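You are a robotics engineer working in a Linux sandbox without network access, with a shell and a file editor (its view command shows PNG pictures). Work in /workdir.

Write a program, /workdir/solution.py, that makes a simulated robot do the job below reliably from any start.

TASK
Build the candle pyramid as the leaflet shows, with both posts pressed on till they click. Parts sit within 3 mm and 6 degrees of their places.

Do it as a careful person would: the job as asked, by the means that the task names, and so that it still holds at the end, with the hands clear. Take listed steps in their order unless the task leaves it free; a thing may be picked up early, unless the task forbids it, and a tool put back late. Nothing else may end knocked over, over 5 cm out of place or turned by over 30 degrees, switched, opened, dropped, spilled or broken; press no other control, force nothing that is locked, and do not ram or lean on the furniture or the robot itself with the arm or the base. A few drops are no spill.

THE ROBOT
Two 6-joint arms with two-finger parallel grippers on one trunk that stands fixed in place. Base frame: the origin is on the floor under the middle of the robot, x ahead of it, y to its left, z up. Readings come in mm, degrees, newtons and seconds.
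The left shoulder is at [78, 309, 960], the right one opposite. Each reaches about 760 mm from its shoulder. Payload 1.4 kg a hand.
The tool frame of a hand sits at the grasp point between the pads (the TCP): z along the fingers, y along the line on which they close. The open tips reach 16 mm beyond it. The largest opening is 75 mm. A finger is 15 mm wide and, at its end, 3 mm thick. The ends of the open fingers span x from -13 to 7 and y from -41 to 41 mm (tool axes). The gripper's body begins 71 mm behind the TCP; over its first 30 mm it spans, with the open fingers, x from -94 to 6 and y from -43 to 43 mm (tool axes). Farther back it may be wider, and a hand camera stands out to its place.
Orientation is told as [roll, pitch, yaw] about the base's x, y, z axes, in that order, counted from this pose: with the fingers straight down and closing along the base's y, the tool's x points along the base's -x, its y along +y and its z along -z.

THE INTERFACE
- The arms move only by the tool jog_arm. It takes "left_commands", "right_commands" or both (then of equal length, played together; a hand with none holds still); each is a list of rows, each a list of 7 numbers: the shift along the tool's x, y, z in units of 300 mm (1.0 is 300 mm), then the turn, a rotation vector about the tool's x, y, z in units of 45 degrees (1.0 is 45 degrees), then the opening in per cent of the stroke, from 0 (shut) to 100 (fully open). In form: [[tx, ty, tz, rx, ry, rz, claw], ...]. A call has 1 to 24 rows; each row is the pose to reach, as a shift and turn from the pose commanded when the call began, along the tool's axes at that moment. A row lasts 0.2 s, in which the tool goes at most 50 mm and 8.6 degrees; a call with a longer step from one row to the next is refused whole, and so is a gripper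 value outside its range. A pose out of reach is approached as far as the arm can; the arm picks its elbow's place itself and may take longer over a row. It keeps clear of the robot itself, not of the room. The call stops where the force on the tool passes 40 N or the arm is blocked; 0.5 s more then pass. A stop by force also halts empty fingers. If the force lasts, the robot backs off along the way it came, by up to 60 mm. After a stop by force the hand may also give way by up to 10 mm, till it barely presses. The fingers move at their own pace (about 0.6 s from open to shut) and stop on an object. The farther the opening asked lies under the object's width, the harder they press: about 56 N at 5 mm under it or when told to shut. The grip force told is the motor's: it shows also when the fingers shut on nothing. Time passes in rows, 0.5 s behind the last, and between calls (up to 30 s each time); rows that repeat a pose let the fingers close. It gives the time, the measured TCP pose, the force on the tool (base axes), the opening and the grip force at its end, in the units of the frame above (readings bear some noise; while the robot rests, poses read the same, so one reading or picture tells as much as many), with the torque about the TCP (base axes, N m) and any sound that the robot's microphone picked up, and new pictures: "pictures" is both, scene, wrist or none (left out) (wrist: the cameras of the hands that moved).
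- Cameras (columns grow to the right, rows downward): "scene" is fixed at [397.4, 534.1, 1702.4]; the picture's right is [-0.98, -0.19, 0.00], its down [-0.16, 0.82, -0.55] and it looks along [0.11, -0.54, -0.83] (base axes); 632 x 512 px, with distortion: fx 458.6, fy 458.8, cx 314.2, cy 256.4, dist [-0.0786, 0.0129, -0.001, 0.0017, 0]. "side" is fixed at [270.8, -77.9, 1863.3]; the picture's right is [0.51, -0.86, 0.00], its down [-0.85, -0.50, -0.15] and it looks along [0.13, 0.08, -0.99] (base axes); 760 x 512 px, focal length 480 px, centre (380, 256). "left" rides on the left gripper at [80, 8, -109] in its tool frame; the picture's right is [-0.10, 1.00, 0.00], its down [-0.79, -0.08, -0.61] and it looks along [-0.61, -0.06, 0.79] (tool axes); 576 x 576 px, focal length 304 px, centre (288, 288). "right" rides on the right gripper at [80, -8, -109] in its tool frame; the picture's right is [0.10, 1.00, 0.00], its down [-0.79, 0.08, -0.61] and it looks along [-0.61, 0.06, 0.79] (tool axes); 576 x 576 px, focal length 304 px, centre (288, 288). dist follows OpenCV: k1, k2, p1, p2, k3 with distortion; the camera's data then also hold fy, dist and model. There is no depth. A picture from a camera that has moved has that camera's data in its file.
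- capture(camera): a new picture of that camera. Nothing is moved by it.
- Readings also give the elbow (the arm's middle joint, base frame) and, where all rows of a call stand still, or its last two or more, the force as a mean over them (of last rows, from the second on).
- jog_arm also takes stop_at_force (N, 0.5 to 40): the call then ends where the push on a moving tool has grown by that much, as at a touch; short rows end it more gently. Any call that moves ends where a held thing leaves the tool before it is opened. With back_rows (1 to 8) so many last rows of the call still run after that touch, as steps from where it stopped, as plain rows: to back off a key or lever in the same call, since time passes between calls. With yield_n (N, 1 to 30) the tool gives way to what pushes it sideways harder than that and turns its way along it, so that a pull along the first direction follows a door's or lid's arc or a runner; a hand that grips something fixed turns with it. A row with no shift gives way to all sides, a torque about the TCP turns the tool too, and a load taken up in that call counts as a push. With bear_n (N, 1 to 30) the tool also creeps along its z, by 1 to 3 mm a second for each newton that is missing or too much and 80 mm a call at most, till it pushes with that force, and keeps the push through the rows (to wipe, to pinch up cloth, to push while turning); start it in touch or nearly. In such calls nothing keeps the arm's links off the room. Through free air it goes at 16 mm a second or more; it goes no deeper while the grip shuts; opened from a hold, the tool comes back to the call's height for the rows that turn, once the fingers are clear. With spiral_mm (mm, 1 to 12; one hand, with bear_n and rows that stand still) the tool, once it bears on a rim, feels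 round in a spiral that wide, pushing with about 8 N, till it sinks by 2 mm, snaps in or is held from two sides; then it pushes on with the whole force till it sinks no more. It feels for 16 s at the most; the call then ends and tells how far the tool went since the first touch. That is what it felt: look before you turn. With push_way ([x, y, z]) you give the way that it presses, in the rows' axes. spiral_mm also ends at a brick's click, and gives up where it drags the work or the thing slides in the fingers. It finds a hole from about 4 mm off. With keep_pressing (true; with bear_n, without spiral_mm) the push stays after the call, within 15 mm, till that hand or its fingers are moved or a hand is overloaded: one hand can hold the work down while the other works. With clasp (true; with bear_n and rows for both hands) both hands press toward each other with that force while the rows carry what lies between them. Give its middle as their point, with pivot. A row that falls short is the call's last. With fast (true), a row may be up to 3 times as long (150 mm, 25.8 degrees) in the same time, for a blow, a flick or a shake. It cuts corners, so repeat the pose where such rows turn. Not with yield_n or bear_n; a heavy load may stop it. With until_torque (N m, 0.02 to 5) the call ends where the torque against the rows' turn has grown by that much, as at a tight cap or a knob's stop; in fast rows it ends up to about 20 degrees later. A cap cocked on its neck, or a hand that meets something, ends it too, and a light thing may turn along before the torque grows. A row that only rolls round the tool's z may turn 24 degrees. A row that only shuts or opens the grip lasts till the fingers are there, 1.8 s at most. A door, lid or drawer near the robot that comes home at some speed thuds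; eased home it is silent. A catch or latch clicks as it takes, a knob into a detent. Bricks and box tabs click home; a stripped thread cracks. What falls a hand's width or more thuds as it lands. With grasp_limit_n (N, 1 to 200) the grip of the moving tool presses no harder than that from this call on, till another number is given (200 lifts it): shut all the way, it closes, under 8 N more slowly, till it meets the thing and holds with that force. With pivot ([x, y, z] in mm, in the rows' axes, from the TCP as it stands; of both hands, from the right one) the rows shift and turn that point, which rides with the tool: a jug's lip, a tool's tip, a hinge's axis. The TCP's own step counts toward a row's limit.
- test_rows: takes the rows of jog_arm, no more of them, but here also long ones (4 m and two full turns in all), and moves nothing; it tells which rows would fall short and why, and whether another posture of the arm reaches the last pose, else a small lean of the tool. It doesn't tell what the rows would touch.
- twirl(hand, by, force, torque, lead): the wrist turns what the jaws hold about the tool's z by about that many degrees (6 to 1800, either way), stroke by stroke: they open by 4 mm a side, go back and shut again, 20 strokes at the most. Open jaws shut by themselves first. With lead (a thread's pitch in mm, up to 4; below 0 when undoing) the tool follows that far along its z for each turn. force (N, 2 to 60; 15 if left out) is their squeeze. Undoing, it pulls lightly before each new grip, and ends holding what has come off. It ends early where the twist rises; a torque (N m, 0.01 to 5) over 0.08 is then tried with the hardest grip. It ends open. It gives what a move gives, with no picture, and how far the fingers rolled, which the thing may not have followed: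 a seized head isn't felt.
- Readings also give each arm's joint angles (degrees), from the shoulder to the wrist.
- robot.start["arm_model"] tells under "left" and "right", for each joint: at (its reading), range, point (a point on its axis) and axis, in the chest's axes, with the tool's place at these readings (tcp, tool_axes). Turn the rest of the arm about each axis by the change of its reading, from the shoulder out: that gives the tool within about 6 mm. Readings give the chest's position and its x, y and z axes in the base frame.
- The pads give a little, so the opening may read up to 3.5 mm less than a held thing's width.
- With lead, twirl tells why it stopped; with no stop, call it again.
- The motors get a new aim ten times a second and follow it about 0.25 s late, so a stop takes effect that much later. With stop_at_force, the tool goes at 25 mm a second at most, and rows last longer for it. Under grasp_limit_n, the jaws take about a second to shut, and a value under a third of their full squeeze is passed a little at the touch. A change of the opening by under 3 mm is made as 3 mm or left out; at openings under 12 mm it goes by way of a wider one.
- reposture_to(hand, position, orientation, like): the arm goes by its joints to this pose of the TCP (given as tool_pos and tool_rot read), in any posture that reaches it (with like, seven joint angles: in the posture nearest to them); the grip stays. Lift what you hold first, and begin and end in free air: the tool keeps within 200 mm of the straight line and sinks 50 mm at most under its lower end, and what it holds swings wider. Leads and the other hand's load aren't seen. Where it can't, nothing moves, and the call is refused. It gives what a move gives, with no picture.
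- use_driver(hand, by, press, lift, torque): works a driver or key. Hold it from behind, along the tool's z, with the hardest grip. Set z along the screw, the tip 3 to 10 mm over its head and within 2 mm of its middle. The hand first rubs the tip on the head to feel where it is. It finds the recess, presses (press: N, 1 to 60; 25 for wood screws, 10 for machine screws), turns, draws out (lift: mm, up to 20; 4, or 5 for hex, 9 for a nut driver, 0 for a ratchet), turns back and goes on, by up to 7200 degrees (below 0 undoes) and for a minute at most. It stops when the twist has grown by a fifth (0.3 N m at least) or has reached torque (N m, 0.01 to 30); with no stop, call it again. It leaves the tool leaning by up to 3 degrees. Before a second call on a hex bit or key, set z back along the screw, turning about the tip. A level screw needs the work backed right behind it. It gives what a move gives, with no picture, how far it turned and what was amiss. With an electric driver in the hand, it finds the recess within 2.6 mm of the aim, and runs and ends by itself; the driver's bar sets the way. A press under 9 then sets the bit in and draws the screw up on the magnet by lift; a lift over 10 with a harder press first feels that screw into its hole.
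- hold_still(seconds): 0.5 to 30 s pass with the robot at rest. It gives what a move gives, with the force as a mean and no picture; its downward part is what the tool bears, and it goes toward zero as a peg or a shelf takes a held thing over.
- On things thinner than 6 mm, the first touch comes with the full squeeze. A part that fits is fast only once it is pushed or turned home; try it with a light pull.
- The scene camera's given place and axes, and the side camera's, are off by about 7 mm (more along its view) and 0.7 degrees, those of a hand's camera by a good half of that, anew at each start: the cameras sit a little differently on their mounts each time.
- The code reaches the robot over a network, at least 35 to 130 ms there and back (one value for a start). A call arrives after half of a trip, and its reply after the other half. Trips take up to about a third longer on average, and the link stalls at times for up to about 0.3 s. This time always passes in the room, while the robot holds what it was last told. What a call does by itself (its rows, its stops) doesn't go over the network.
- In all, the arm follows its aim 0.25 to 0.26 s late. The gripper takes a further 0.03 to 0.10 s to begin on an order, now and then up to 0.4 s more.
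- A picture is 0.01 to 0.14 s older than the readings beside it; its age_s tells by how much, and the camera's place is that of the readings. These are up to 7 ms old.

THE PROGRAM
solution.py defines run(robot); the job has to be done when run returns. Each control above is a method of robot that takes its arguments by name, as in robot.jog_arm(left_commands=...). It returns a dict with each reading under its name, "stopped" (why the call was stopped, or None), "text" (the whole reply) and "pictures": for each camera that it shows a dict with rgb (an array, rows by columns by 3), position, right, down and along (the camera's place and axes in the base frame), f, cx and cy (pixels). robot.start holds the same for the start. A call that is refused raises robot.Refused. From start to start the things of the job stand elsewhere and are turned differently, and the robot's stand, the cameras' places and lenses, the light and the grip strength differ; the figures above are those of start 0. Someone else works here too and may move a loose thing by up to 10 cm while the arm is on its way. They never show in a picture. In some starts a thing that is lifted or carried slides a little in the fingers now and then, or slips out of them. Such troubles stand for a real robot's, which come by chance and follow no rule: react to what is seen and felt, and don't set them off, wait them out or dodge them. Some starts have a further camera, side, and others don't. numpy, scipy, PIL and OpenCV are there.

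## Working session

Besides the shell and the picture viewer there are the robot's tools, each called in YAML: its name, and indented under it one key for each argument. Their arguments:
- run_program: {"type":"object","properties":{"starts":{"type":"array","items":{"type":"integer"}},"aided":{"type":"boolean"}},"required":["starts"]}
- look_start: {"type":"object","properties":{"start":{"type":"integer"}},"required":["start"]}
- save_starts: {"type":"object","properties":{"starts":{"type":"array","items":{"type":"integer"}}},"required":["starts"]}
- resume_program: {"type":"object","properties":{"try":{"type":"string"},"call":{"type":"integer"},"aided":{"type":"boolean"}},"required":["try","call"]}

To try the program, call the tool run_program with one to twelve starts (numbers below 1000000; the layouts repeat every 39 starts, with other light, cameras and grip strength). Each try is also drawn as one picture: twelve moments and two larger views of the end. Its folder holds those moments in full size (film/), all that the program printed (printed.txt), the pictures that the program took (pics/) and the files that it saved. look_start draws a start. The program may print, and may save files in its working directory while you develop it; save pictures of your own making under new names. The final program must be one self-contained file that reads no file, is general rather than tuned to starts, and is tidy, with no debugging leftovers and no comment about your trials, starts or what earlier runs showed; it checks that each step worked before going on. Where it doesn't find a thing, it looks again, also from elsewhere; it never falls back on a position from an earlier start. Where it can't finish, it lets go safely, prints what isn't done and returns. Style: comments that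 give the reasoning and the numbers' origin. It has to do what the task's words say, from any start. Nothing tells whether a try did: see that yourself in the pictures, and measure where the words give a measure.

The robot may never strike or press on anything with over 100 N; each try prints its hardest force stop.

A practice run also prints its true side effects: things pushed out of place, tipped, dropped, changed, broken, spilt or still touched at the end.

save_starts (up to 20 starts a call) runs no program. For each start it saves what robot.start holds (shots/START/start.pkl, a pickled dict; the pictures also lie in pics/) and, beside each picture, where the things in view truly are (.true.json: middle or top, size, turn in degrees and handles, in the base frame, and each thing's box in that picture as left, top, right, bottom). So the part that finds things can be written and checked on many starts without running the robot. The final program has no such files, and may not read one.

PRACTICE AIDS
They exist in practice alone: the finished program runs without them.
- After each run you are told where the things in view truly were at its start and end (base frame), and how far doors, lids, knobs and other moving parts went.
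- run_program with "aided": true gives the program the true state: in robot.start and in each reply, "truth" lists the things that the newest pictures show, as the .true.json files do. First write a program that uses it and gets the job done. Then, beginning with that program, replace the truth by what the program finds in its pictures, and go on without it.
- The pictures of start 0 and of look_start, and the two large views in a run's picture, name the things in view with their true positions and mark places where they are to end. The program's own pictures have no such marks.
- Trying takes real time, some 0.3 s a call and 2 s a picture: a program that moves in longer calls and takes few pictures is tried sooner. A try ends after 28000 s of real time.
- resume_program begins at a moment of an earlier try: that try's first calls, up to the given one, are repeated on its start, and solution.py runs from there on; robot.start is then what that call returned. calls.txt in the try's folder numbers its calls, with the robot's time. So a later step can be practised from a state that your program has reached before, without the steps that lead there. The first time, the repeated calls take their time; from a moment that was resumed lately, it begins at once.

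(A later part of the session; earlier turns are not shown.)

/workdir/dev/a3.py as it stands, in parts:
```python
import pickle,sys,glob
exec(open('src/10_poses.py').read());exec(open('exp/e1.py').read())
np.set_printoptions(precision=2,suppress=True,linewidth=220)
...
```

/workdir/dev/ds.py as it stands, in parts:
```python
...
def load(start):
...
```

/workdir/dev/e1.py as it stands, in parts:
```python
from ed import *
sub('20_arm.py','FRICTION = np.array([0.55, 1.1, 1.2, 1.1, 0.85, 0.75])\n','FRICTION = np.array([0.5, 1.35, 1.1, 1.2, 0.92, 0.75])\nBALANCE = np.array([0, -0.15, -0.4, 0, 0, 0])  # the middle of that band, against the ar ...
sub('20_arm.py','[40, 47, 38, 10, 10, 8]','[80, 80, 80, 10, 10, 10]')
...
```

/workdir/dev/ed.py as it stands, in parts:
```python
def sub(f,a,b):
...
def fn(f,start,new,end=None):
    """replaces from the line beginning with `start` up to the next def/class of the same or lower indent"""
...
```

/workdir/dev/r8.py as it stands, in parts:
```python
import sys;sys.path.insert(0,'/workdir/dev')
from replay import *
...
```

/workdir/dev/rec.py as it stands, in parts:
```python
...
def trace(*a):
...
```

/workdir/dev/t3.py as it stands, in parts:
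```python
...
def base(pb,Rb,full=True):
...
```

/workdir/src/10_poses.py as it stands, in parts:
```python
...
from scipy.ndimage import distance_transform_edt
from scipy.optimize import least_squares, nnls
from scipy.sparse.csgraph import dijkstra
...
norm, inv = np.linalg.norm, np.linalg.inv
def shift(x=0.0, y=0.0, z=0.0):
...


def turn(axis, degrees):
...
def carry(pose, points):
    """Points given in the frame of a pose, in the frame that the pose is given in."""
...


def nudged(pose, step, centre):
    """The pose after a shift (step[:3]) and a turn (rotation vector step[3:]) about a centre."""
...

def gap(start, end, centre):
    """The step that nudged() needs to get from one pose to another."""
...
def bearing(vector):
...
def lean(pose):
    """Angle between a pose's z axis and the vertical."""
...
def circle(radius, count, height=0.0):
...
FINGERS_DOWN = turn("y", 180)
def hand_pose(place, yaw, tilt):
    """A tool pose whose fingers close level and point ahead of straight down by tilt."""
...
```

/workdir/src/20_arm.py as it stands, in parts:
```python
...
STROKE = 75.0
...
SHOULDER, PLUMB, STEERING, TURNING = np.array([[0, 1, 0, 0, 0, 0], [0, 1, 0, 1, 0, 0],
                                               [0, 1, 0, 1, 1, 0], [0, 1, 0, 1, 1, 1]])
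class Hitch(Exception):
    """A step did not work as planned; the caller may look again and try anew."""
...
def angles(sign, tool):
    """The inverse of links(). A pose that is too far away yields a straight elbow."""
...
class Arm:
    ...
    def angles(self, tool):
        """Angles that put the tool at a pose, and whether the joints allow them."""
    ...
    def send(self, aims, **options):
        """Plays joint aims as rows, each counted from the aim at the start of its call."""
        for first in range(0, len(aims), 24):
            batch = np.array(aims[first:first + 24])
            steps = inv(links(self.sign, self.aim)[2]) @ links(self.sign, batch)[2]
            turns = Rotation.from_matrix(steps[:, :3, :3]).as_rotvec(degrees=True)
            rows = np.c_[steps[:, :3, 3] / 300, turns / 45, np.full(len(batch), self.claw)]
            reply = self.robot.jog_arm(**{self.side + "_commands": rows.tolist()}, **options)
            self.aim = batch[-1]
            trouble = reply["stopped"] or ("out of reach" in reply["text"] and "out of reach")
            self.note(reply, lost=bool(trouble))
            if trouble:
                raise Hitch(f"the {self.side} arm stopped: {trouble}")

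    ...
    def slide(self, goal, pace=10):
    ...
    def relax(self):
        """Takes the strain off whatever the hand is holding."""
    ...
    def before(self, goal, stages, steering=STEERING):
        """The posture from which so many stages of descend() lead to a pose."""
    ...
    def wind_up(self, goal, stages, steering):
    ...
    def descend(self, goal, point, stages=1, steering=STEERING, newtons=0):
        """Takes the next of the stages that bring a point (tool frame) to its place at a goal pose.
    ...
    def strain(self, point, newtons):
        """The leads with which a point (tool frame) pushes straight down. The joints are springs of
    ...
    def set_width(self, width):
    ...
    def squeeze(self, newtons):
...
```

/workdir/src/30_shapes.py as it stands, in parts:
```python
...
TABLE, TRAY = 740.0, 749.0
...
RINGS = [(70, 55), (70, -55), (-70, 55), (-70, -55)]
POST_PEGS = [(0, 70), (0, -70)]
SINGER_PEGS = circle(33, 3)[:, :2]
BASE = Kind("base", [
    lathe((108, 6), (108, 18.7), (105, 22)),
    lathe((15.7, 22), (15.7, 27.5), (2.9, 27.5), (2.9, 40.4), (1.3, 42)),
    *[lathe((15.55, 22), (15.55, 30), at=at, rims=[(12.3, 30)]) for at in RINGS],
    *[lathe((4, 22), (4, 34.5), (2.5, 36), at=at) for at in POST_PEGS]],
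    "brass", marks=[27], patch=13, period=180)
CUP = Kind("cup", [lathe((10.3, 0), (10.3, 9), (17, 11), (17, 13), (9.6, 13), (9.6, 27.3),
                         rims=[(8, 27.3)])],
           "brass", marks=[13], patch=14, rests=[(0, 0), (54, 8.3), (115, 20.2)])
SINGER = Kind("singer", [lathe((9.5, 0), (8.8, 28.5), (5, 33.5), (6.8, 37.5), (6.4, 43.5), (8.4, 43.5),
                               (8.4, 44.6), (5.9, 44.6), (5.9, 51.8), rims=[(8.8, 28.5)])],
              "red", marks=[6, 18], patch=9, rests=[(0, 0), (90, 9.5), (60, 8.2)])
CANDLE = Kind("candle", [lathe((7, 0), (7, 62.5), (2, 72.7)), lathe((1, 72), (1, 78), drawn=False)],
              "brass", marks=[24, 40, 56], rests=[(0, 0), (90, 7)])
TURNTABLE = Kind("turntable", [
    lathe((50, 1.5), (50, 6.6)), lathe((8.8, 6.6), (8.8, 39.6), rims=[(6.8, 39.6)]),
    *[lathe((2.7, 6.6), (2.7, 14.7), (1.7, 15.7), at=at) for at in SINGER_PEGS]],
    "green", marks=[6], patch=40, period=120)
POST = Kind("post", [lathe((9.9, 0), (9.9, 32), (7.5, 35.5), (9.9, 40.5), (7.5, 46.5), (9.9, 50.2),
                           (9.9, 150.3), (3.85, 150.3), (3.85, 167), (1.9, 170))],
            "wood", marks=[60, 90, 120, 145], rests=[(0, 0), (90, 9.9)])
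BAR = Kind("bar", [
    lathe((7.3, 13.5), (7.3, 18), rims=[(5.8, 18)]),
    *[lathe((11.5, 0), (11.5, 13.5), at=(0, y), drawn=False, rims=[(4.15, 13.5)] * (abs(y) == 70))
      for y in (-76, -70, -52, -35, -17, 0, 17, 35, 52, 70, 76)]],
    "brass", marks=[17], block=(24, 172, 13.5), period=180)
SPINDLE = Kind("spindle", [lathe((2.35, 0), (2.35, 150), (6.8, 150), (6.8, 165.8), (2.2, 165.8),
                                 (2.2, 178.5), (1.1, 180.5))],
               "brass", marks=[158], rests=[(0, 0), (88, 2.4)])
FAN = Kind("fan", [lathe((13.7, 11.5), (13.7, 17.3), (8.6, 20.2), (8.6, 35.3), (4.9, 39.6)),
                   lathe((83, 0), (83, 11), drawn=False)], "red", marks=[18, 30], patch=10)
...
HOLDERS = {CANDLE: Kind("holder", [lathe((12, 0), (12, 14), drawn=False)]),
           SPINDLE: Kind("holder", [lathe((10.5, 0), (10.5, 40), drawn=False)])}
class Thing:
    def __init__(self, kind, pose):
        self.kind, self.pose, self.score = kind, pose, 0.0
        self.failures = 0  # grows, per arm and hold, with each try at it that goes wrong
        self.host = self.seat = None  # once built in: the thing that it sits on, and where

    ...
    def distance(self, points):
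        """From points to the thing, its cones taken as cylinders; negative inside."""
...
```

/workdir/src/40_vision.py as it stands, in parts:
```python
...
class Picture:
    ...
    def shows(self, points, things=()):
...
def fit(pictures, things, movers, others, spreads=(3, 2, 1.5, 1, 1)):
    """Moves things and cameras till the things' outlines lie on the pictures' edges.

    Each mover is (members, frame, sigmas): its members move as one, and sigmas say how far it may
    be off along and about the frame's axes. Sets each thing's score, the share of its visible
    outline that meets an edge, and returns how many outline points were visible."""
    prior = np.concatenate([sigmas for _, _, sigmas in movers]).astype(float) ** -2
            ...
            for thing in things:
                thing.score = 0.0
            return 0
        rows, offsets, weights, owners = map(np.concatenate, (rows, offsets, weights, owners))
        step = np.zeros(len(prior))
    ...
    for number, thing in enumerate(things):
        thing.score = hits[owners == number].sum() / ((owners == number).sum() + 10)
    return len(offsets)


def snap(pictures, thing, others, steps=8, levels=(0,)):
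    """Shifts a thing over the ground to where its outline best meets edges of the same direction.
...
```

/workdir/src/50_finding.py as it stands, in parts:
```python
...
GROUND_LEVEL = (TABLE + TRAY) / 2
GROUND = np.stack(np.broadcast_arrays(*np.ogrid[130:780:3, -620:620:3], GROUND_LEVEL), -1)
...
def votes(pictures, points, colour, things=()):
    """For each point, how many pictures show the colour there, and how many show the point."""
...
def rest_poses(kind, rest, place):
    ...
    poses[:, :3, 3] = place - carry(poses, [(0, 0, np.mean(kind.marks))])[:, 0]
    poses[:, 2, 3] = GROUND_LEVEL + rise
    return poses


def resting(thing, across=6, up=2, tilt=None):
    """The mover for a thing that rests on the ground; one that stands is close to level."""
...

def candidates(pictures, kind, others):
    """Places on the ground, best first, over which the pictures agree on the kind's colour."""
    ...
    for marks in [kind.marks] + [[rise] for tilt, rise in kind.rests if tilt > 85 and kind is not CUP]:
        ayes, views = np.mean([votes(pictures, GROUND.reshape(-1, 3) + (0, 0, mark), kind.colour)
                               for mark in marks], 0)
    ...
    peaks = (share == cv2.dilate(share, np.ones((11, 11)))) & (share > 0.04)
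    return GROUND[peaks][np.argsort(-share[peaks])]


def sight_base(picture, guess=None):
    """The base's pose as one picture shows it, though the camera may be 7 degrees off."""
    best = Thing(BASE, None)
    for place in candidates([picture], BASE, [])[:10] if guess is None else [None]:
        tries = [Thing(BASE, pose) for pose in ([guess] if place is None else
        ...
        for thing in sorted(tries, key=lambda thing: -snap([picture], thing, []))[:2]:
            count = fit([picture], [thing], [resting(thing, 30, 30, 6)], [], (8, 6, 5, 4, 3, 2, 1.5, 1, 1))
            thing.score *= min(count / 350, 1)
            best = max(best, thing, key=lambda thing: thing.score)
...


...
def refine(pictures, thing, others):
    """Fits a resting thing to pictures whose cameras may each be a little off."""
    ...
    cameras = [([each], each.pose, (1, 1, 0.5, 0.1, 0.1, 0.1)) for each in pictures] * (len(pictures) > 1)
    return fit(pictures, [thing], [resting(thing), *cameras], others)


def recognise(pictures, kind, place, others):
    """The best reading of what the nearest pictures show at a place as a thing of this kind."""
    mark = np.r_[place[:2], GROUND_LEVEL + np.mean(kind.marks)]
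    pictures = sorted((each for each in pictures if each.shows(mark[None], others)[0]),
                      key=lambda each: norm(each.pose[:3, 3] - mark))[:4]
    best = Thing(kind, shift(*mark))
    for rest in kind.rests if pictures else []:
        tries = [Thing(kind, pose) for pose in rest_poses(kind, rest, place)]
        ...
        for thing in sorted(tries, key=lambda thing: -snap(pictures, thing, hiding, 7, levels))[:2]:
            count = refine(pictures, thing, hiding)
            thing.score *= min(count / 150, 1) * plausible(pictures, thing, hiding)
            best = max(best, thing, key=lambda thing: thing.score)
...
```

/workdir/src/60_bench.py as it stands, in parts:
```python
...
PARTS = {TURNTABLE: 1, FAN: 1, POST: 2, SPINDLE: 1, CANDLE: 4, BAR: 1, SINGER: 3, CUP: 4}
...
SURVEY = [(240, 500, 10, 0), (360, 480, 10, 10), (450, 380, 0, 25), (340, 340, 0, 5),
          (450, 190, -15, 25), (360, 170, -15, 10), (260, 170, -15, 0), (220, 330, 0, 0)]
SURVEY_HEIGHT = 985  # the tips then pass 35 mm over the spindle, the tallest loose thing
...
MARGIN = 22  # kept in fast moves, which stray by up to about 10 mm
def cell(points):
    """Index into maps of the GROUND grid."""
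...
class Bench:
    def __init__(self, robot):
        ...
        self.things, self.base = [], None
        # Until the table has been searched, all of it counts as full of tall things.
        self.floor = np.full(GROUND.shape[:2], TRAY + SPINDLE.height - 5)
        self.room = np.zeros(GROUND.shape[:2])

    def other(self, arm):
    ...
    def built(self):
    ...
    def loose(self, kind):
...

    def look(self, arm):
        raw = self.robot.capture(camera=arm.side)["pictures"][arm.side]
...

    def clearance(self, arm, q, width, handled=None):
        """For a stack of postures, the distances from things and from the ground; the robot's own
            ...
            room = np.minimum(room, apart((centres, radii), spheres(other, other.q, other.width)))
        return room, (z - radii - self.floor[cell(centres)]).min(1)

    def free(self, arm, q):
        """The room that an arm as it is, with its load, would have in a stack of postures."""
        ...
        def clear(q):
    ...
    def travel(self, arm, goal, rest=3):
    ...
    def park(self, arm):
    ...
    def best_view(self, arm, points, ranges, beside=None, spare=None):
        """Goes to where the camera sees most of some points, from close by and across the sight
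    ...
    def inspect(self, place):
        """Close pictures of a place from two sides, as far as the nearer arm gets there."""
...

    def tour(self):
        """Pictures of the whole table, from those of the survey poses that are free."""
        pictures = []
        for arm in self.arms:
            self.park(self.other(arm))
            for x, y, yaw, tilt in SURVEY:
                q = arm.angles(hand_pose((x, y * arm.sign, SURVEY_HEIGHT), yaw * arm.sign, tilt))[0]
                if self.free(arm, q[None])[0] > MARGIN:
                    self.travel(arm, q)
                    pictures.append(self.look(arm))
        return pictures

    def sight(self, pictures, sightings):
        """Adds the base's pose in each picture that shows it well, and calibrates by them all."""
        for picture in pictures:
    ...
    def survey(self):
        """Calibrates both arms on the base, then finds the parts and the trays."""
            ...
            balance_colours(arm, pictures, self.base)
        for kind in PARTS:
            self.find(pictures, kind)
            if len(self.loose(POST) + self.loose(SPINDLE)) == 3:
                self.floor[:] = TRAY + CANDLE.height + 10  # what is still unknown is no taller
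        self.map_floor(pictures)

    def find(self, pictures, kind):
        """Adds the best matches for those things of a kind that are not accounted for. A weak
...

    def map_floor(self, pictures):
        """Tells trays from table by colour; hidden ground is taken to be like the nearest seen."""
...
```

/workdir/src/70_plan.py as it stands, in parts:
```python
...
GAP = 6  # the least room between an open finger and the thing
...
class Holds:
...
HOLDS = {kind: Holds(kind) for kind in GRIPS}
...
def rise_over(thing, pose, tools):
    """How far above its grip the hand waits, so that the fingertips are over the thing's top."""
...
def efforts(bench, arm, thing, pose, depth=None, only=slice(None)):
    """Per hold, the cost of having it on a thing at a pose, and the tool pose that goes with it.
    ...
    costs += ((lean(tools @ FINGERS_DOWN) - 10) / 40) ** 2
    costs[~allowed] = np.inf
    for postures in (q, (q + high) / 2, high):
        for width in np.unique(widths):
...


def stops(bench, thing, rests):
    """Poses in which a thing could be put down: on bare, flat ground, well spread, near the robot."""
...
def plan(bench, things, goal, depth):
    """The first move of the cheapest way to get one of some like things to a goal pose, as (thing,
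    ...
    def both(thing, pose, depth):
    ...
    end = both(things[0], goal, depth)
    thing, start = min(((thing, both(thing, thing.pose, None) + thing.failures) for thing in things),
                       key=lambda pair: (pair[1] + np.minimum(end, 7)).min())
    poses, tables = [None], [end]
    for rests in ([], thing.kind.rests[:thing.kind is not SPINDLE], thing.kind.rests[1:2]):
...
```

View /workdir/v/x.png

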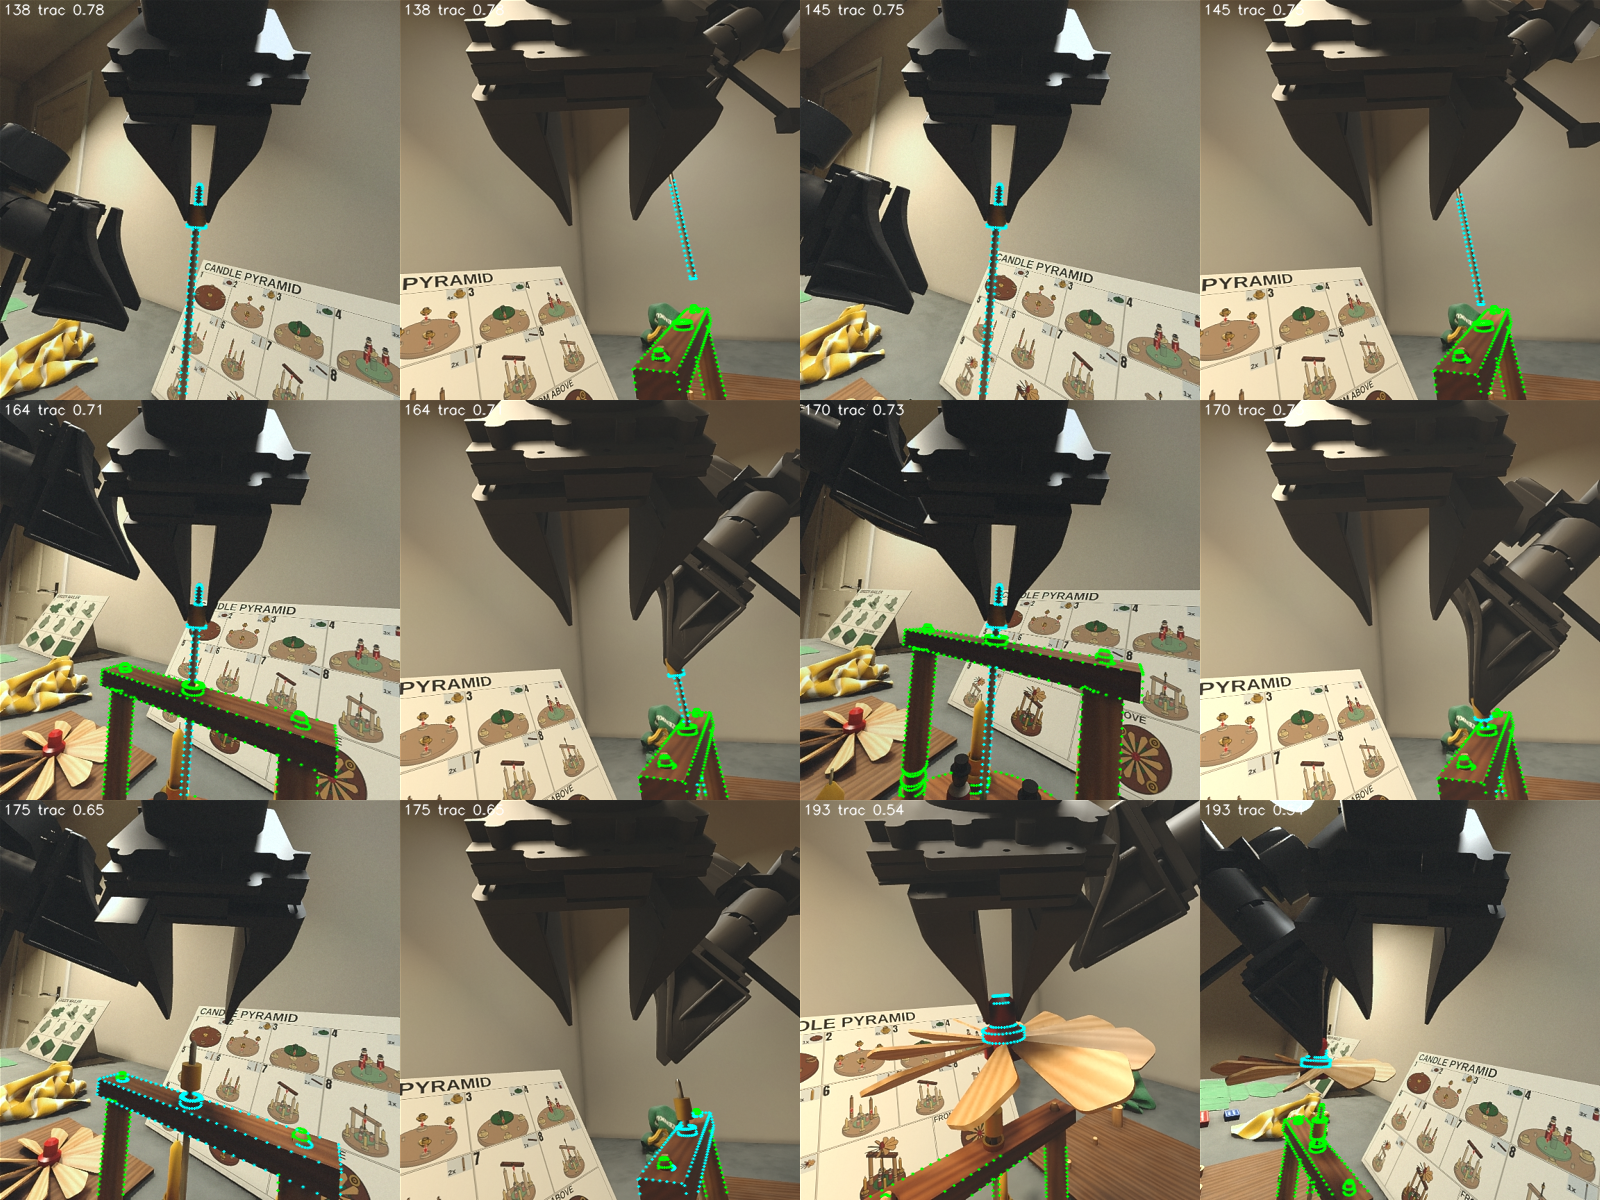

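```bash
cd /workdir && cp -r src /workdir/dev/src_ctx5 && cat > /tmp/p.py <<'E'
import sys;sys.path.insert(0,'/workdir/dev')
from ed import *
sub('10_poses.py','import least_squares, nnls','import least_squares')
sub('20_arm.py','''            reply = self.robot.jog_arm(**{self.side + "_commands": rows.tolist()}, **options)
''','''            try:
                reply = self.robot.jog_arm(**{self.side + "_commands": rows.tolist()}, **options)
            except self.robot.Refused as refusal:
                raise Hitch(f"the {self.side} arm refused a move: {refusal}") from refusal
''')
sub('30_shapes.py','''        self.kind, self.pose, self.score = kind, pose, 0.0
        self.failures = 0  # grows, per arm and hold, with each try at it that goes wrong
''','''        self.kind, self.pose = kind, pose
        self.score, self.seen = 0.0, 0  # from the last fit
''')
sub('40_vision.py','''    be off along and about the frame's axes. Sets each thing's score, the share of its visible
    outline that meets an edge, and returns how many outline points were visible."""''','''    be off along and about the frame's axes. Each thing is told how many points of its outline
    were seen, and as its score the share of them that meet an edge: 0.5 to 0.8 in a true fit."""''')
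sub('40_vision.py','''                thing.score = 0.0
            return 0
''','''                thing.score, thing.seen = 0.0, 0
            return
''')
sub('40_vision.py','''        thing.score = hits[owners == number].sum() / ((owners == number).sum() + 10)
    return len(offsets)
''','''        thing.seen = (owners == number).sum()
        thing.score = hits[owners == number].sum() / (thing.seen + 10)
''')
# finding: ground with heights
sub('50_finding.py','''    poses[:, 2, 3] = GROUND_LEVEL + rise
''','''    poses[:, 2, 3] = place[2] + rise
''')
sub('50_finding.py','def candidates(pictures, kind, others):','def candidates(pictures, kind, ground):')
sub('50_finding.py','votes(pictures, GROUND.reshape(-1, 3) + (0, 0, mark), kind.colour)','votes(pictures, ground.reshape(-1, 3) + (0, 0, mark), kind.colour)')
sub('50_finding.py','return GROUND[peaks][np.argsort','return ground[peaks][np.argsort')
sub('50_finding.py','candidates([picture], BASE, [])[:10]','candidates([picture], BASE, GROUND)[:10]')
sub('50_finding.py','''            count = fit([picture], [thing], [resting(thing, 30, 30, 6)], [], (8, 6, 5, 4, 3, 2, 1.5, 1, 1))
            thing.score *= min(count / 350, 1)''','''            fit([picture], [thing], [resting(thing, 30, 30, 6)], [], (8, 6, 5, 4, 3, 2, 1.5, 1, 1))
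            thing.score *= min(thing.seen / 350, 1)''')
sub('50_finding.py','''    return fit(pictures, [thing], [resting(thing), *cameras], others)
''','''    fit(pictures, [thing], [resting(thing), *cameras], others)


def nearest(pictures, point, others):
    """The four closest pictures that show a point."""
    return sorted((each for each in pictures if each.shows(point[None], others)[0]),
                  key=lambda each: norm(each.pose[:3, 3] - point))[:4]
''')
sub('50_finding.py','''    mark = np.r_[place[:2], GROUND_LEVEL + np.mean(kind.marks)]
    pictures = sorted((each for each in pictures if each.shows(mark[None], others)[0]),
                      key=lambda each: norm(each.pose[:3, 3] - mark))[:4]
    best = Thing(kind, shift(*mark))
''','''    pictures = nearest(pictures, place + (0, 0, np.mean(kind.marks)), others)
    best = Thing(kind, shift(*place))
''')
sub('50_finding.py','''            count = refine(pictures, thing, hiding)
            thing.score *= min(count / 150, 1) *''','''            refine(pictures, thing, hiding)
            thing.score *= min(thing.seen / 150, 1) *''')
# bench
sub('60_bench.py','''        # Until the table has been searched, all of it counts as full of tall things.
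        self.floor = np.full(GROUND.shape[:2], TRAY + SPINDLE.height - 5)
        self.room = np.zeros(GROUND.shape[:2])
''','''        self.floor, self.room = np.full(GROUND.shape[:2], TRAY), np.zeros(GROUND.shape[:2])
        self.unknown = TRAY + SPINDLE.height - 5  # how high things not yet found may reach
        self.tours = 0
        self.aimed, self.failed = np.eye(4), []  # tool poses: the last tried, and those that failed
''')
sub('60_bench.py','''    def look(self, arm):''','''    def missing(self, kind):
        return PARTS[kind] - sum(thing.kind is kind for thing in self.things)

    def besides(self, thing):
        return [other for other in self.things if other is not thing]

    def look(self, arm):''')
sub('60_bench.py','(z - radii - self.floor[cell(centres)]).min(1)','(z - radii - np.maximum(self.floor[cell(centres)], self.unknown)).min(1)')
fn('60_bench.py','    def tour(self):','''    def tour(self):
        """Pictures of the whole table. Each further tour looks from somewhat other poses."""
        pictures, veer = [], (0, 18, -18)[self.tours % 3]
        self.tours += 1
        for arm in self.arms:
            self.park(self.other(arm))
            for x, y, yaw, tilt in SURVEY:
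                q, allowed = arm.angles(hand_pose((x, (y - veer) * arm.sign, SURVEY_HEIGHT),
                                                  (yaw + veer) * arm.sign, tilt))
                if allowed and self.free(arm, q[None])[0] > MARGIN:
                    self.travel(arm, q)
                    pictures.append(self.look(arm))
        return pictures
''')
sub('60_bench.py','''        for kind in PARTS:
            self.find(pictures, kind)
            if len(self.loose(POST) + self.loose(SPINDLE)) == 3:
                self.floor[:] = TRAY + CANDLE.height + 10  # what is still unknown is no taller
        self.map_floor(pictures)
''','''        self.find_parts(pictures, 0.6)
        self.map_floor(pictures)

    def find_parts(self, pictures, sure):
        for kind in PARTS:
            if self.missing(kind):
                self.unknown = TRAY + max(each.height for each in PARTS if self.missing(each))
                self.find(pictures, kind, sure)
        self.unknown = 0
''')
fn('60_bench.py','    def find(self, pictures, kind):','''    def find(self, pictures, kind, sure):
        """Adds the best matches for those things of a kind that are not accounted for. A match
        whose score is not sure is looked at from close by first."""
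        ground, matches = GROUND.copy(), []
        ground[norm(GROUND - self.base.middle(), axis=2) < BASE.radius, 2] += 22  # the base's top
        for place in candidates(pictures, kind, ground)[:self.missing(kind) + 14]:
            mark = place[None] + (0, 0, np.mean(kind.marks))
            if all(thing.distance(mark)[0] > 0 for thing in self.things):
                matches.append(recognise(pictures, kind, place, self.things))
            if sum(match.score > 0.6 for match in matches) > self.missing(kind):
                break
        doubtful = [match for match in matches if 0.15 < match.score < sure]
        while self.missing(kind) and matches:
            match = max(matches, key=lambda thing: thing.score)
            matches.remove(match)
            if any(thing.distance(match.middle()[None])[0] < 1 for thing in self.things):
                continue
            if match in doubtful:
                mark = carry(match.pose, (0, 0, np.mean(kind.marks)))
                pictures += self.inspect(mark)
                place = np.r_[mark[:2], ground[cell(mark)][2]]
                matches.append(recognise(pictures, kind, place, self.things))
            elif match.score > 0.36:
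                trace("found", kind.name, match.middle(), lean(match.pose), match.score)
                self.things.append(match)
                if kind in HOLDERS and lean(match.pose) < 10:
                    self.things.append(Thing(HOLDERS[kind], shift(*match.pose[:2, 3], TRAY)))
''')
# plan
sub('70_plan.py','''    costs[~allowed] = np.inf
''','''    for failed in bench.failed:  # after a failure, rather try from another side
        costs += 2.5 * np.exp(-(norm((tools - failed) * (2, 2, 2, 1 / 30), axis=(2, 3)) ** 2))
    costs[~allowed] = np.inf
''')
sub('70_plan.py','''    thing, start = min(((thing, both(thing, thing.pose, None) + thing.failures) for thing in things),
                       key=lambda pair: (pair[1] + np.minimum(end, 7)).min())
''','''    # A thing that is still in a hand goes on from there.
    starts = [(arm.load, np.where(np.outer([each is arm for each in bench.arms],
                                           np.arange(end.shape[1]) == arm.hold), 0, np.inf))
              for arm in bench.arms if arm.load]
    thing, start = min(starts or [(thing, both(thing, thing.pose, None)) for thing in things],
                       key=lambda pair: (pair[1] + np.minimum(end, 7)).min())
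''')
E
python /tmp/p.py && cat > src/80_job.py <<'E'


# --------------------------------------------------------------------------------------------
# Handling the parts
# --------------------------------------------------------------------------------------------

# The leaflet's steps: each part, what it sits on, where on that, and how deep it goes in.
STEPS = [(CUP, BASE, [(*ring, 22) for ring in RINGS], 8),
         (TURNTABLE, BASE, [(0, 0, 28)], 14),
         (SINGER, TURNTABLE, [(*peg, 6.6) for peg in SINGER_PEGS], 9),
         (CANDLE, CUP, [(0, 0, 13)], 14),
         (POST, BASE, [(*peg, 22) for peg in POST_PEGS], 14),
         (BAR, BASE, [(0, 0, 172.3)], 19.7),
         (SPINDLE, BASE, [(0, 0, 47.5)], 143),
         (FAN, SPINDLE, [(0, 0, 165.5)], 15)]
HUB_DEPTH = 20  # the last part of the spindle's way, inside the turntable's hub
FLEX = 0.5  # mm per newton by which a pushing hand reads lower than it is
SQUEEZE = {CANDLE: 18, POST: 200}  # newtons; wax is soft, and a post is pressed on by friction
PRESSES = (8, 14, 20, 25, 30, 33, 33)  # newtons; the task tells of 5 to about 25 for a push fit


def agreement(things):
    """The last fit's score for several things together."""
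    return sum(thing.score * thing.seen for thing in things) / (sum(t.seen for t in things) + 10)


class Handler(Bench):
    """Takes things, keeps track of them and lets them go."""

    def locate(self, arm, thing, across):
        """Fits a loose thing to a new close picture, in which it may be so many mm off."""
        pictures, trial, others = [self.look(arm)], copy(thing), self.besides(thing)
        if across > 3:
            snap(pictures, trial, others, 6)
        fit(pictures, [trial], [resting(trial, across, 1.2, 0.5 if lean(trial.pose) < 4 else 4)],
            others)
        trace("  locate", trial.middle() - thing.middle(), trial.score)
        if trial.score < 0.33:
            raise Hitch(f"the {thing.kind.name} is not where it was")
        thing.pose = trial.pose

    def open_around(self, arm, thing, tool, width):
        """Opens the fingers wider than the least gap as long as the neighbours stay as far off."""
        q = arm.angles(tool)[0][None]
        spares = [spare for spare in (9, 13)
                  if self.clearance(arm, q, width + 2 * spare, thing)[0][0] > spare - 3]
        arm.set_width(width + 2 * max([GAP, *spares]))

    def lift(self, arm, least):
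        """Rises straight up, and farther than least while the hand or its load is hemmed in."""
        tools = shift(z=least + np.arange(0, 151, 30)) @ arm.tool
        q, allowed = arm.angles(tools)
        arm.slide(tools[np.where(allowed, np.minimum(self.free(arm, q), 5), -np.inf).argmax()])

    def take(self, arm, thing, hold):
        holds = HOLDS[thing.kind]
        width, point = holds.widths[hold], holds.pads[hold]
        self.aimed = tool = efforts(self, arm, thing, thing.pose, only=[hold])[1][0]
        relative, rise = inv(thing.pose) @ tool, rise_over(thing, thing.pose, tool)
        self.open_around(arm, thing, tool, width)
        self.travel(arm, arm.angles(shift(z=rise) @ tool)[0])
        self.locate(arm, thing, 5)
        arm.wind_up(thing.pose @ relative, 2, PLUMB)
        arm.descend(thing.pose @ relative, point, 2)
        self.locate(arm, thing, 2)
        arm.descend(thing.pose @ relative, point)
        trace("  at", gap(arm.tool, thing.pose @ relative, carry(arm.tool, point)))
        opening = arm.width
        arm.squeeze(SQUEEZE.get(thing.kind, 35))
        trace("  width", arm.width, width)
        if not width - 5.5 < arm.width < width + 2:  # the pads give by up to 3.5 mm
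            arm.set_width(opening)
            raise Hitch(f"the fingers missed the {thing.kind.name}")
        # The pads centre the thing and square it up.
        grip = inv(arm.tool) @ thing.pose
        middle = carry(grip @ relative, point)
        across = (0, 1, 0) - grip[1, 2] * grip[:3, 2]
        if thing.kind is BAR and not point[0]:
            across = grip[:3, 0] * np.sign(grip[1, 0])
        squaring = np.r_[0, -middle[1], 0, np.degrees(np.cross(across, (0, 1, 0)))]
        arm.load, arm.hold, arm.grip = thing, hold, nudged(grip, squaring, middle)
        self.lift(arm, rise)

    def release(self, arm):
        """Lets go and rises clear."""
        arm.relax()
        thing = arm.load
        thing.pose, arm.load = arm.tool @ arm.grip, None
        self.open_around(arm, thing, arm.tool, HOLDS[thing.kind].widths[arm.hold])
        self.lift(arm, rise_over(thing, thing.pose, arm.tool))

    def in_hand(self, arm):
        """The mover for a held thing: it may slide along the pads and swing between them."""
        return [arm.load], arm.tool @ shift(z=8), (2.5, 0.5, 2.5, 1, 5, 1)

    def follow_load(self, arm, pictures):
        """Fits a held thing anew. If it has slid far, other swings and slides are tried."""
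        thing, pads = arm.load, arm.tool @ shift(z=8)
        start, best = inv(pads) @ thing.pose, (0, thing.pose)
        for swing, drop in product((0, -8, 8, -18, 18), (0, 6, -6, 12)):
            thing.pose = pads @ turn("y", swing) @ start @ shift(z=-drop)
            fit(pictures, [thing], [self.in_hand(arm)], self.things, (4, 3, 2, 1.5, 1, 1))
            best = max(best, (thing.score, thing.pose), key=lambda pair: pair[0])
            if not swing and not drop and thing.score > 0.45:
                break
        thing.score, thing.pose = best
        arm.grip = inv(arm.tool) @ thing.pose

    def riders(self, host):
        """A thing and all that is built on it."""
        return [host] + [rider for thing in self.things if thing.host is host
                         for rider in self.riders(thing)]

    def move(self, host, pose):
        change = pose @ inv(host.pose)
        for thing in self.riders(host):
            thing.pose = change @ thing.pose

    def find_turn(self, pictures, turntable):
        """The turntable spins at a touch; this tries all its turns, favouring the last known."""
        start = turntable.pose

        def merit(yaw):
            self.move(turntable, start @ turn("z", yaw))
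            return sum(snap(pictures, thing, self.things, 0) for thing in self.riders(turntable))
        yaws = np.arange(-60, 60, 3)
        merits = [merit(yaw) + 0.015 * (yaw == 0) for yaw in yaws]
        trace("  turn", yaws[np.argmax(merits)], max(merits) - merits[20], max(merits) - np.median(merits))
        merit(yaws[np.argmax(merits)])

    def track(self, pictures, host, arm=None):
        """Fits the pyramid, the part that is built on and what an arm holds to pictures from both
        hands. All ends up relative to the first camera, so the arms' own errors drop out."""
        def movers():
            return [(self.built(), self.base.pose, (3, 3, 2, 0.4, 0.4, 1.5))] + [
                ([each], each.pose, (2, 2, 2, 0.3, 0.3, 0.3)) for each in pictures[1:]]
        frame = [thing for thing in self.built() if thing.kind in (BASE, POST, BAR) or thing is host]
        start = self.base.pose
        for reach in (5, 12):
            fit(pictures, frame, movers(), self.things, (*range(reach, 3, -2), 3, 2))
            if agreement(frame) > 0.33:
                break
            self.move(self.base, start)
        else:
            raise Hitch("the pyramid is not where it was")
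        if host.kind is TURNTABLE:
            self.find_turn(pictures, host)
        held = [arm.load] if arm else []
        if arm:
            self.follow_load(arm, pictures)
        plays = [(self.riders(host), host.pose, (0.6, 0.6, 0.5, 0.7, 0.7, 4))]
        fit(pictures, frame + held, movers() + plays * (host is not self.base)
            + [self.in_hand(arm) for _ in held], self.things, (3, 2, 1.5, 1, 1))
        trace("  track", agreement(frame), *[x for t in held for x in (t.score, gap(arm.tool @ arm.grip, t.pose, t.pose[:3, 3]))])
        if arm:
            arm.grip = inv(arm.tool) @ arm.load.pose

    def over(self, arm, pose, depth):
        """Carries the load to above a pose. Returns its spin about the pose's axis."""
        thing = arm.load
        (cost,), (self.aimed,) = efforts(self, arm, thing, pose, depth, [arm.hold])
        if not np.isfinite(cost):
            raise Hitch(f"the {thing.kind.name}'s place is blocked")
        spin = turn("z", bearing((inv(pose) @ self.aimed @ arm.grip)[:, 1]) - 90)
        if thing.kind is BAR:
            spin = turn("z", 180 * (spin[0, 0] < 0))
        self.travel(arm, arm.before(shift(z=depth + 4) @ self.aimed, 3.2))
        return spin

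    def put_down(self, arm, pose):
        """Sets the load on the ground and finds how it has come to rest."""
        thing = arm.load
        pose = pose @ self.over(arm, pose, 0)
        self.follow_load(arm, [self.look(arm)])
        point = carry(arm.grip, (0, 0, 0 if lean(pose) < 5 else thing.kind.height / 2))
        goal = shift(z=-2) @ pose @ inv(arm.grip)
        arm.wind_up(goal, 2, PLUMB)
        for stages in (2, 1):
            arm.descend(goal, point, stages)
        self.release(arm)
        self.locate(arm, thing, 5)

    def place(self, host, place):
        """A seat's pose. It is upright and turned like the base, whatever its host's turn."""
        return shift(*carry(host.pose, place) - self.base.pose[:3, 3]) @ self.base.pose


class Insertion:
    """Puts an arm's load into its seat while the other hand's camera watches from the side.
    Heights are those of the load over its seat."""

    def __init__(self, bench, arm, host, place):
        self.bench, self.arm, self.watcher = bench, arm, bench.other(arm)
        self.thing, self.host, self.place = arm.load, host, place
        self.steering = TURNING if self.thing.kind is BAR else STEERING
        self.spin = np.eye(4)

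    def goal(self, height):
        seat = self.bench.place(self.host, self.place)
        return seat @ shift(z=height) @ self.spin @ inv(self.arm.grip)

    def foot(self):
        return self.arm.grip[:3, 3]

    def miss(self, height):
        return gap(self.goal(height), self.arm.tool, carry(self.arm.tool, self.foot()))

    def pictures(self):
        return [self.bench.look(self.arm), self.bench.look(self.watcher)]

    def look(self):
        self.bench.track(self.pictures(), self.host, self.arm)
        trace("  look", self.miss(0))
        if self.thing.score < 0.25:
            raise Hitch(f"the {self.thing.kind.name} is not to be seen in the hand")

    def approach(self, depth):
        bench, arm, seat = self.bench, self.arm, self.bench.place(self.host, self.place)
        self.spin = bench.over(arm, seat, depth)
        mouth = carry(seat, np.r_[circle(13, 8, depth + 2), circle(16, 8, depth + 20)])
        bench.best_view(self.watcher, mouth, (220, 260, 310, 370), (arm.tool @ arm.mount)[:3, 3],
                        arm.angles(self.goal(0))[0])
        self.look()

    def enter(self, depth):
        """One try at the seat's mouth. Returns whether the foot has gone in."""
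        arm, inside = self.arm, max(depth - 20, 0)
        arm.wind_up(self.goal(depth + 1), 3.2, self.steering)
        for stages in (3, 2):
            arm.descend(self.goal(depth + 1), self.foot(), stages, self.steering)
            self.look()
        arm.descend(self.goal(depth + 1), self.foot(), 1, self.steering)
        trace("  mouth", self.miss(depth))
        if self.miss(depth)[2] > 4:
            arm.descend(self.goal(depth), self.foot(), 1, self.steering)
            trace("  mouth", self.miss(depth))
        # The wrist rests while the foot enters, so that a chamfer can steer it.
        arm.descend(self.goal(depth - 6), self.foot(), 1, SHOULDER)
        trace("  sunk", self.miss(depth))
        for newtons in (0, 2, 4, 6):
            if self.miss(inside)[2] + FLEX * newtons < 1.5 or norm(self.miss(0)[:2]) > 5:
                break
            arm.descend(self.goal(inside - 2), self.foot(), 1, self.steering, newtons)
            trace("  again", self.miss(depth))
        arm.relax()
        trace("  relaxed", self.miss(depth))
        return self.miss(depth)[2] < -4 and norm(self.miss(0)[:2]) < 5

    def thread(self):
        """Lowers the spindle through the bush. Returns whether its foot has gone into the hub."""
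        for height in (HUB_DEPTH + 25, HUB_DEPTH + 12, 0):
            self.arm.slide(self.goal(height))
            self.look()
        return self.miss(0)[2] < HUB_DEPTH - 8

    def press(self):
        """Pushes a post down, harder each time. Returns whether it has clicked."""
        for newtons in PRESSES:
            if "snap" not in self.arm.sounds:
                self.arm.press(self.foot(), newtons)
                trace("  press", newtons, self.miss(0), self.arm.sounds, self.arm.strain(self.foot(), newtons))
        return "snap" in self.arm.sounds

    def run(self, depth):
        kind, self.arm.sounds = self.thing.kind, ""
        self.approach(depth)
        for _ in range(6):
            if self.enter(depth):
                break
            self.bench.lift(self.arm, 15)
        else:
            raise Hitch(f"the {kind.name} does not go in")
        if kind is SPINDLE and not any(self.thread() for _ in range(4)):
            raise Hitch("the spindle does not find the turntable's hub")
        if kind is POST and not self.press():
            raise Hitch("the post does not click")
        self.bench.release(self.arm)
E
cat > src/90_run.py <<'E'


# --------------------------------------------------------------------------------------------
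# The job
# --------------------------------------------------------------------------------------------

PATIENCE = 14  # moves and setbacks in a row without a further part built in


class Builder(Handler):
    def vacancies(self):
        """The seats still to fill, in the leaflet's order, and within a step the far ones first."""
        for kind, host_kind, places, depth in STEPS:
            filled = [(thing.host, thing.seat) for thing in self.things if thing.kind is kind]
            seats = [(host, place) for host in self.built() if host.kind is host_kind
                     for place in places if (host, place) not in filled]
            for seat in sorted(seats, key=lambda seat: -self.place(*seat)[0, 3]):
                yield kind, *seat, depth

    def sits(self, pictures, thing):
        """Whether pictures show a part in its seat; None if they show too little of it."""
        seat = self.place(thing.host, thing.seat)
        trials = [Thing(thing.kind, pose) for pose in (
            thing.pose, seat @ turn("z", bearing((inv(seat) @ thing.pose)[:, 0])))]
        for trial in trials:
            fit(pictures, [trial], [([trial], trial.pose, (3, 3, 3, 5, 5, 5))], self.besides(thing))
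        best = max(trials, key=lambda trial: trial.score)
        offset = inv(seat) @ best.pose
        trace("  sits", thing.kind.name, offset[:3, 3], lean(offset), best.score, best.seen)
        if best.seen < 60:
            return None
        # The seats leave about a mm of play, so a part as low as this can only be in its seat.
        if best.score > 0.25 and norm(offset[:3, 3] / (4.5, 4.5, 3)) < 1 and lean(offset) < 7:
            thing.pose = seat @ turn("z", bearing(offset[:, 0]) if thing.kind is TURNTABLE else 0)
            return True
        thing.pose = best.pose
        return False

    def verify(self, pictures, thing):
        """Makes sure that a part sits, with close looks if the pictures at hand leave a doubt."""
        if not self.sits(pictures, thing):
            for arm in self.arms:
                self.park(arm)
            pictures = self.inspect(thing.middle())
            self.track(pictures, thing.host)
            if self.sits(pictures, thing) is False:
                for rider in self.riders(thing):
                    rider.host = rider.seat = None
                raise Hitch(f"the {thing.kind.name} is not in its seat")

    def review(self):
        """Checks the whole pyramid from both sides."""
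        pictures = []
        for arm in self.arms:
            self.park(self.other(arm))
            self.best_view(arm, carry(self.base.pose, circle(60, 12, 70)), (280, 330, 380),
                           pictures[0].pose[:3, 3] if pictures else None)
            pictures.append(self.look(arm))
        self.track(pictures, next(thing for thing in self.things if thing.kind is TURNTABLE))
        for thing in self.built()[1:]:
            self.verify(pictures, thing)

    def advance(self, kind, host, place, depth):
        """Makes the next move toward filling a seat."""
        self.handled = None
        if not self.loose(kind):
            raise Hitch(f"a {kind.name} is missing")
        self.handled, arm, hold, stop = plan(self, self.loose(kind), self.place(host, place), depth)
        trace(" ", arm.side, "tilt", lean(HOLDS[kind].tools[hold] @ FINGERS_DOWN), "stop" * (stop is not None))
        thing = self.handled
        self.park(self.other(arm))
        if not arm.load:
            self.take(arm, thing, hold)
        if stop is not None:
            self.put_down(arm, stop)
            return
        insertion = Insertion(self, arm, host, place)
        insertion.run(depth)
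        thing.host, thing.seat = host, place
        pictures = insertion.pictures()
        self.track(pictures, host)
        self.verify(pictures, thing)

    def withdraw(self):
        """Takes both hands up and away from whatever they may be touching."""
        for arm in self.arms:
            with suppress(Hitch):
                if arm.width < 2:  # shut on nothing
                    arm.load = None
                    arm.set_width(STROKE / 2)
                arm.relax()
                if self.free(arm, arm.q[None])[0] < MARGIN:
                    self.lift(arm, 35)

    def find_base(self, pictures):
        """Finds the base, and with it all that is built on it, wherever it has been moved."""
        with suppress(Hitch):
            return self.track(nearest(pictures, self.base.middle(), []), self.base)
        seen = max((sight_base(picture) for picture in pictures), key=lambda thing: thing.score)
        if seen.score < 0.3:
            raise Hitch("the pyramid's base is not to be seen")
        turned = (bearing((inv(self.base.pose) @ seen.pose)[:, 0]) + 90) % 180 - 90
        self.move(self.base, shift(*(seen.pose - self.base.pose)[:2, 3]) @ self.base.pose
                  @ turn("z", turned))
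        self.track(nearest(pictures, self.base.middle(), []), self.base)

    def take_stock(self):
        """Looks over the table again, and searches for all that is no longer where it was."""
        self.unknown = TRAY + SPINDLE.height - 5
        pictures = self.tour()
        self.find_base(pictures)
        for thing in [thing for kind in PARTS for thing in self.loose(kind)]:
            if all(thing is not arm.load for arm in self.arms):
                trial, others = copy(thing), self.besides(thing)
                refine(nearest(pictures, thing.middle(), others), trial, others)
                trace("  stock", thing.kind.name, trial.middle() - thing.middle(), trial.score, trial.seen)
                if thing is self.handled or trial.score < 0.35 and trial.seen > 40:
                    self.things.remove(thing)
        self.find_parts(pictures, 1)
        # What is still missing may have fallen among the parts that are built in.
        for place in carry(self.base.pose, circle(80, 4, 30)):
            if any(map(self.missing, PARTS)):
                pictures += self.inspect(place)
                self.find_parts(pictures, 1)

    def build(self):
        best, idle = 0, 0
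        while idle < PATIENCE:
            try:
                seat = next(self.vacancies(), None)
                checkpoint(self, seat)
                if not seat:
                    return self.review()
                self.advance(*seat)
            except Hitch as hitch:
                print(f"Looking again, as {hitch}.")
                trace("HITCH", hitch)
                self.failed.append(self.aimed)
                self.withdraw()
                with suppress(Hitch):
                    self.take_stock()
                self.unknown = 0
            best, idle = max(best, len(self.built())), (idle + 1) * (len(self.built()) <= best)
        raise Hitch("one step failed again and again")

    def leave(self):
        """Puts down what a hand still holds, and takes both arms away."""
        self.withdraw()
        for arm in sorted(self.arms, key=lambda arm: bool(arm.load)):
            for rest in arm.load.kind.rests if arm.load else []:
                with suppress(Hitch):
                    if arm.load:
                        self.put_down(arm, min(stops(self, arm.load, [rest]), key=lambda pose: efforts(
                            self, arm, arm.load, pose, 0, [arm.hold])[0][0]))
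            with suppress(Hitch):
                self.park(arm)


def run(robot):
    builder = Builder(robot)
    try:
        builder.survey()
        builder.build()
        print("The candle pyramid is built.")
    except Hitch as hitch:
        done = [thing.kind for thing in builder.things if thing.host]
        print(f"Giving up, as {hitch}. Not built in:", ", ".join(
            f"{PARTS[kind] - done.count(kind)} x {kind.name}"
            for kind, *_ in STEPS if done.count(kind) < PARTS[kind]) or "nothing")
    builder.leave()
E
grep -n "handled" src/60_bench.py | head
```

```text
63:    def clearance(self, arm, q, width, handled=None):
65:        parts count as things. In planning for a thing to be handled, that thing, any load and the
67:        centres, radii = spheres(arm, q, width, not handled)
74:            if thing is not handled and thing is not arm.load:
80:        if not handled:
```

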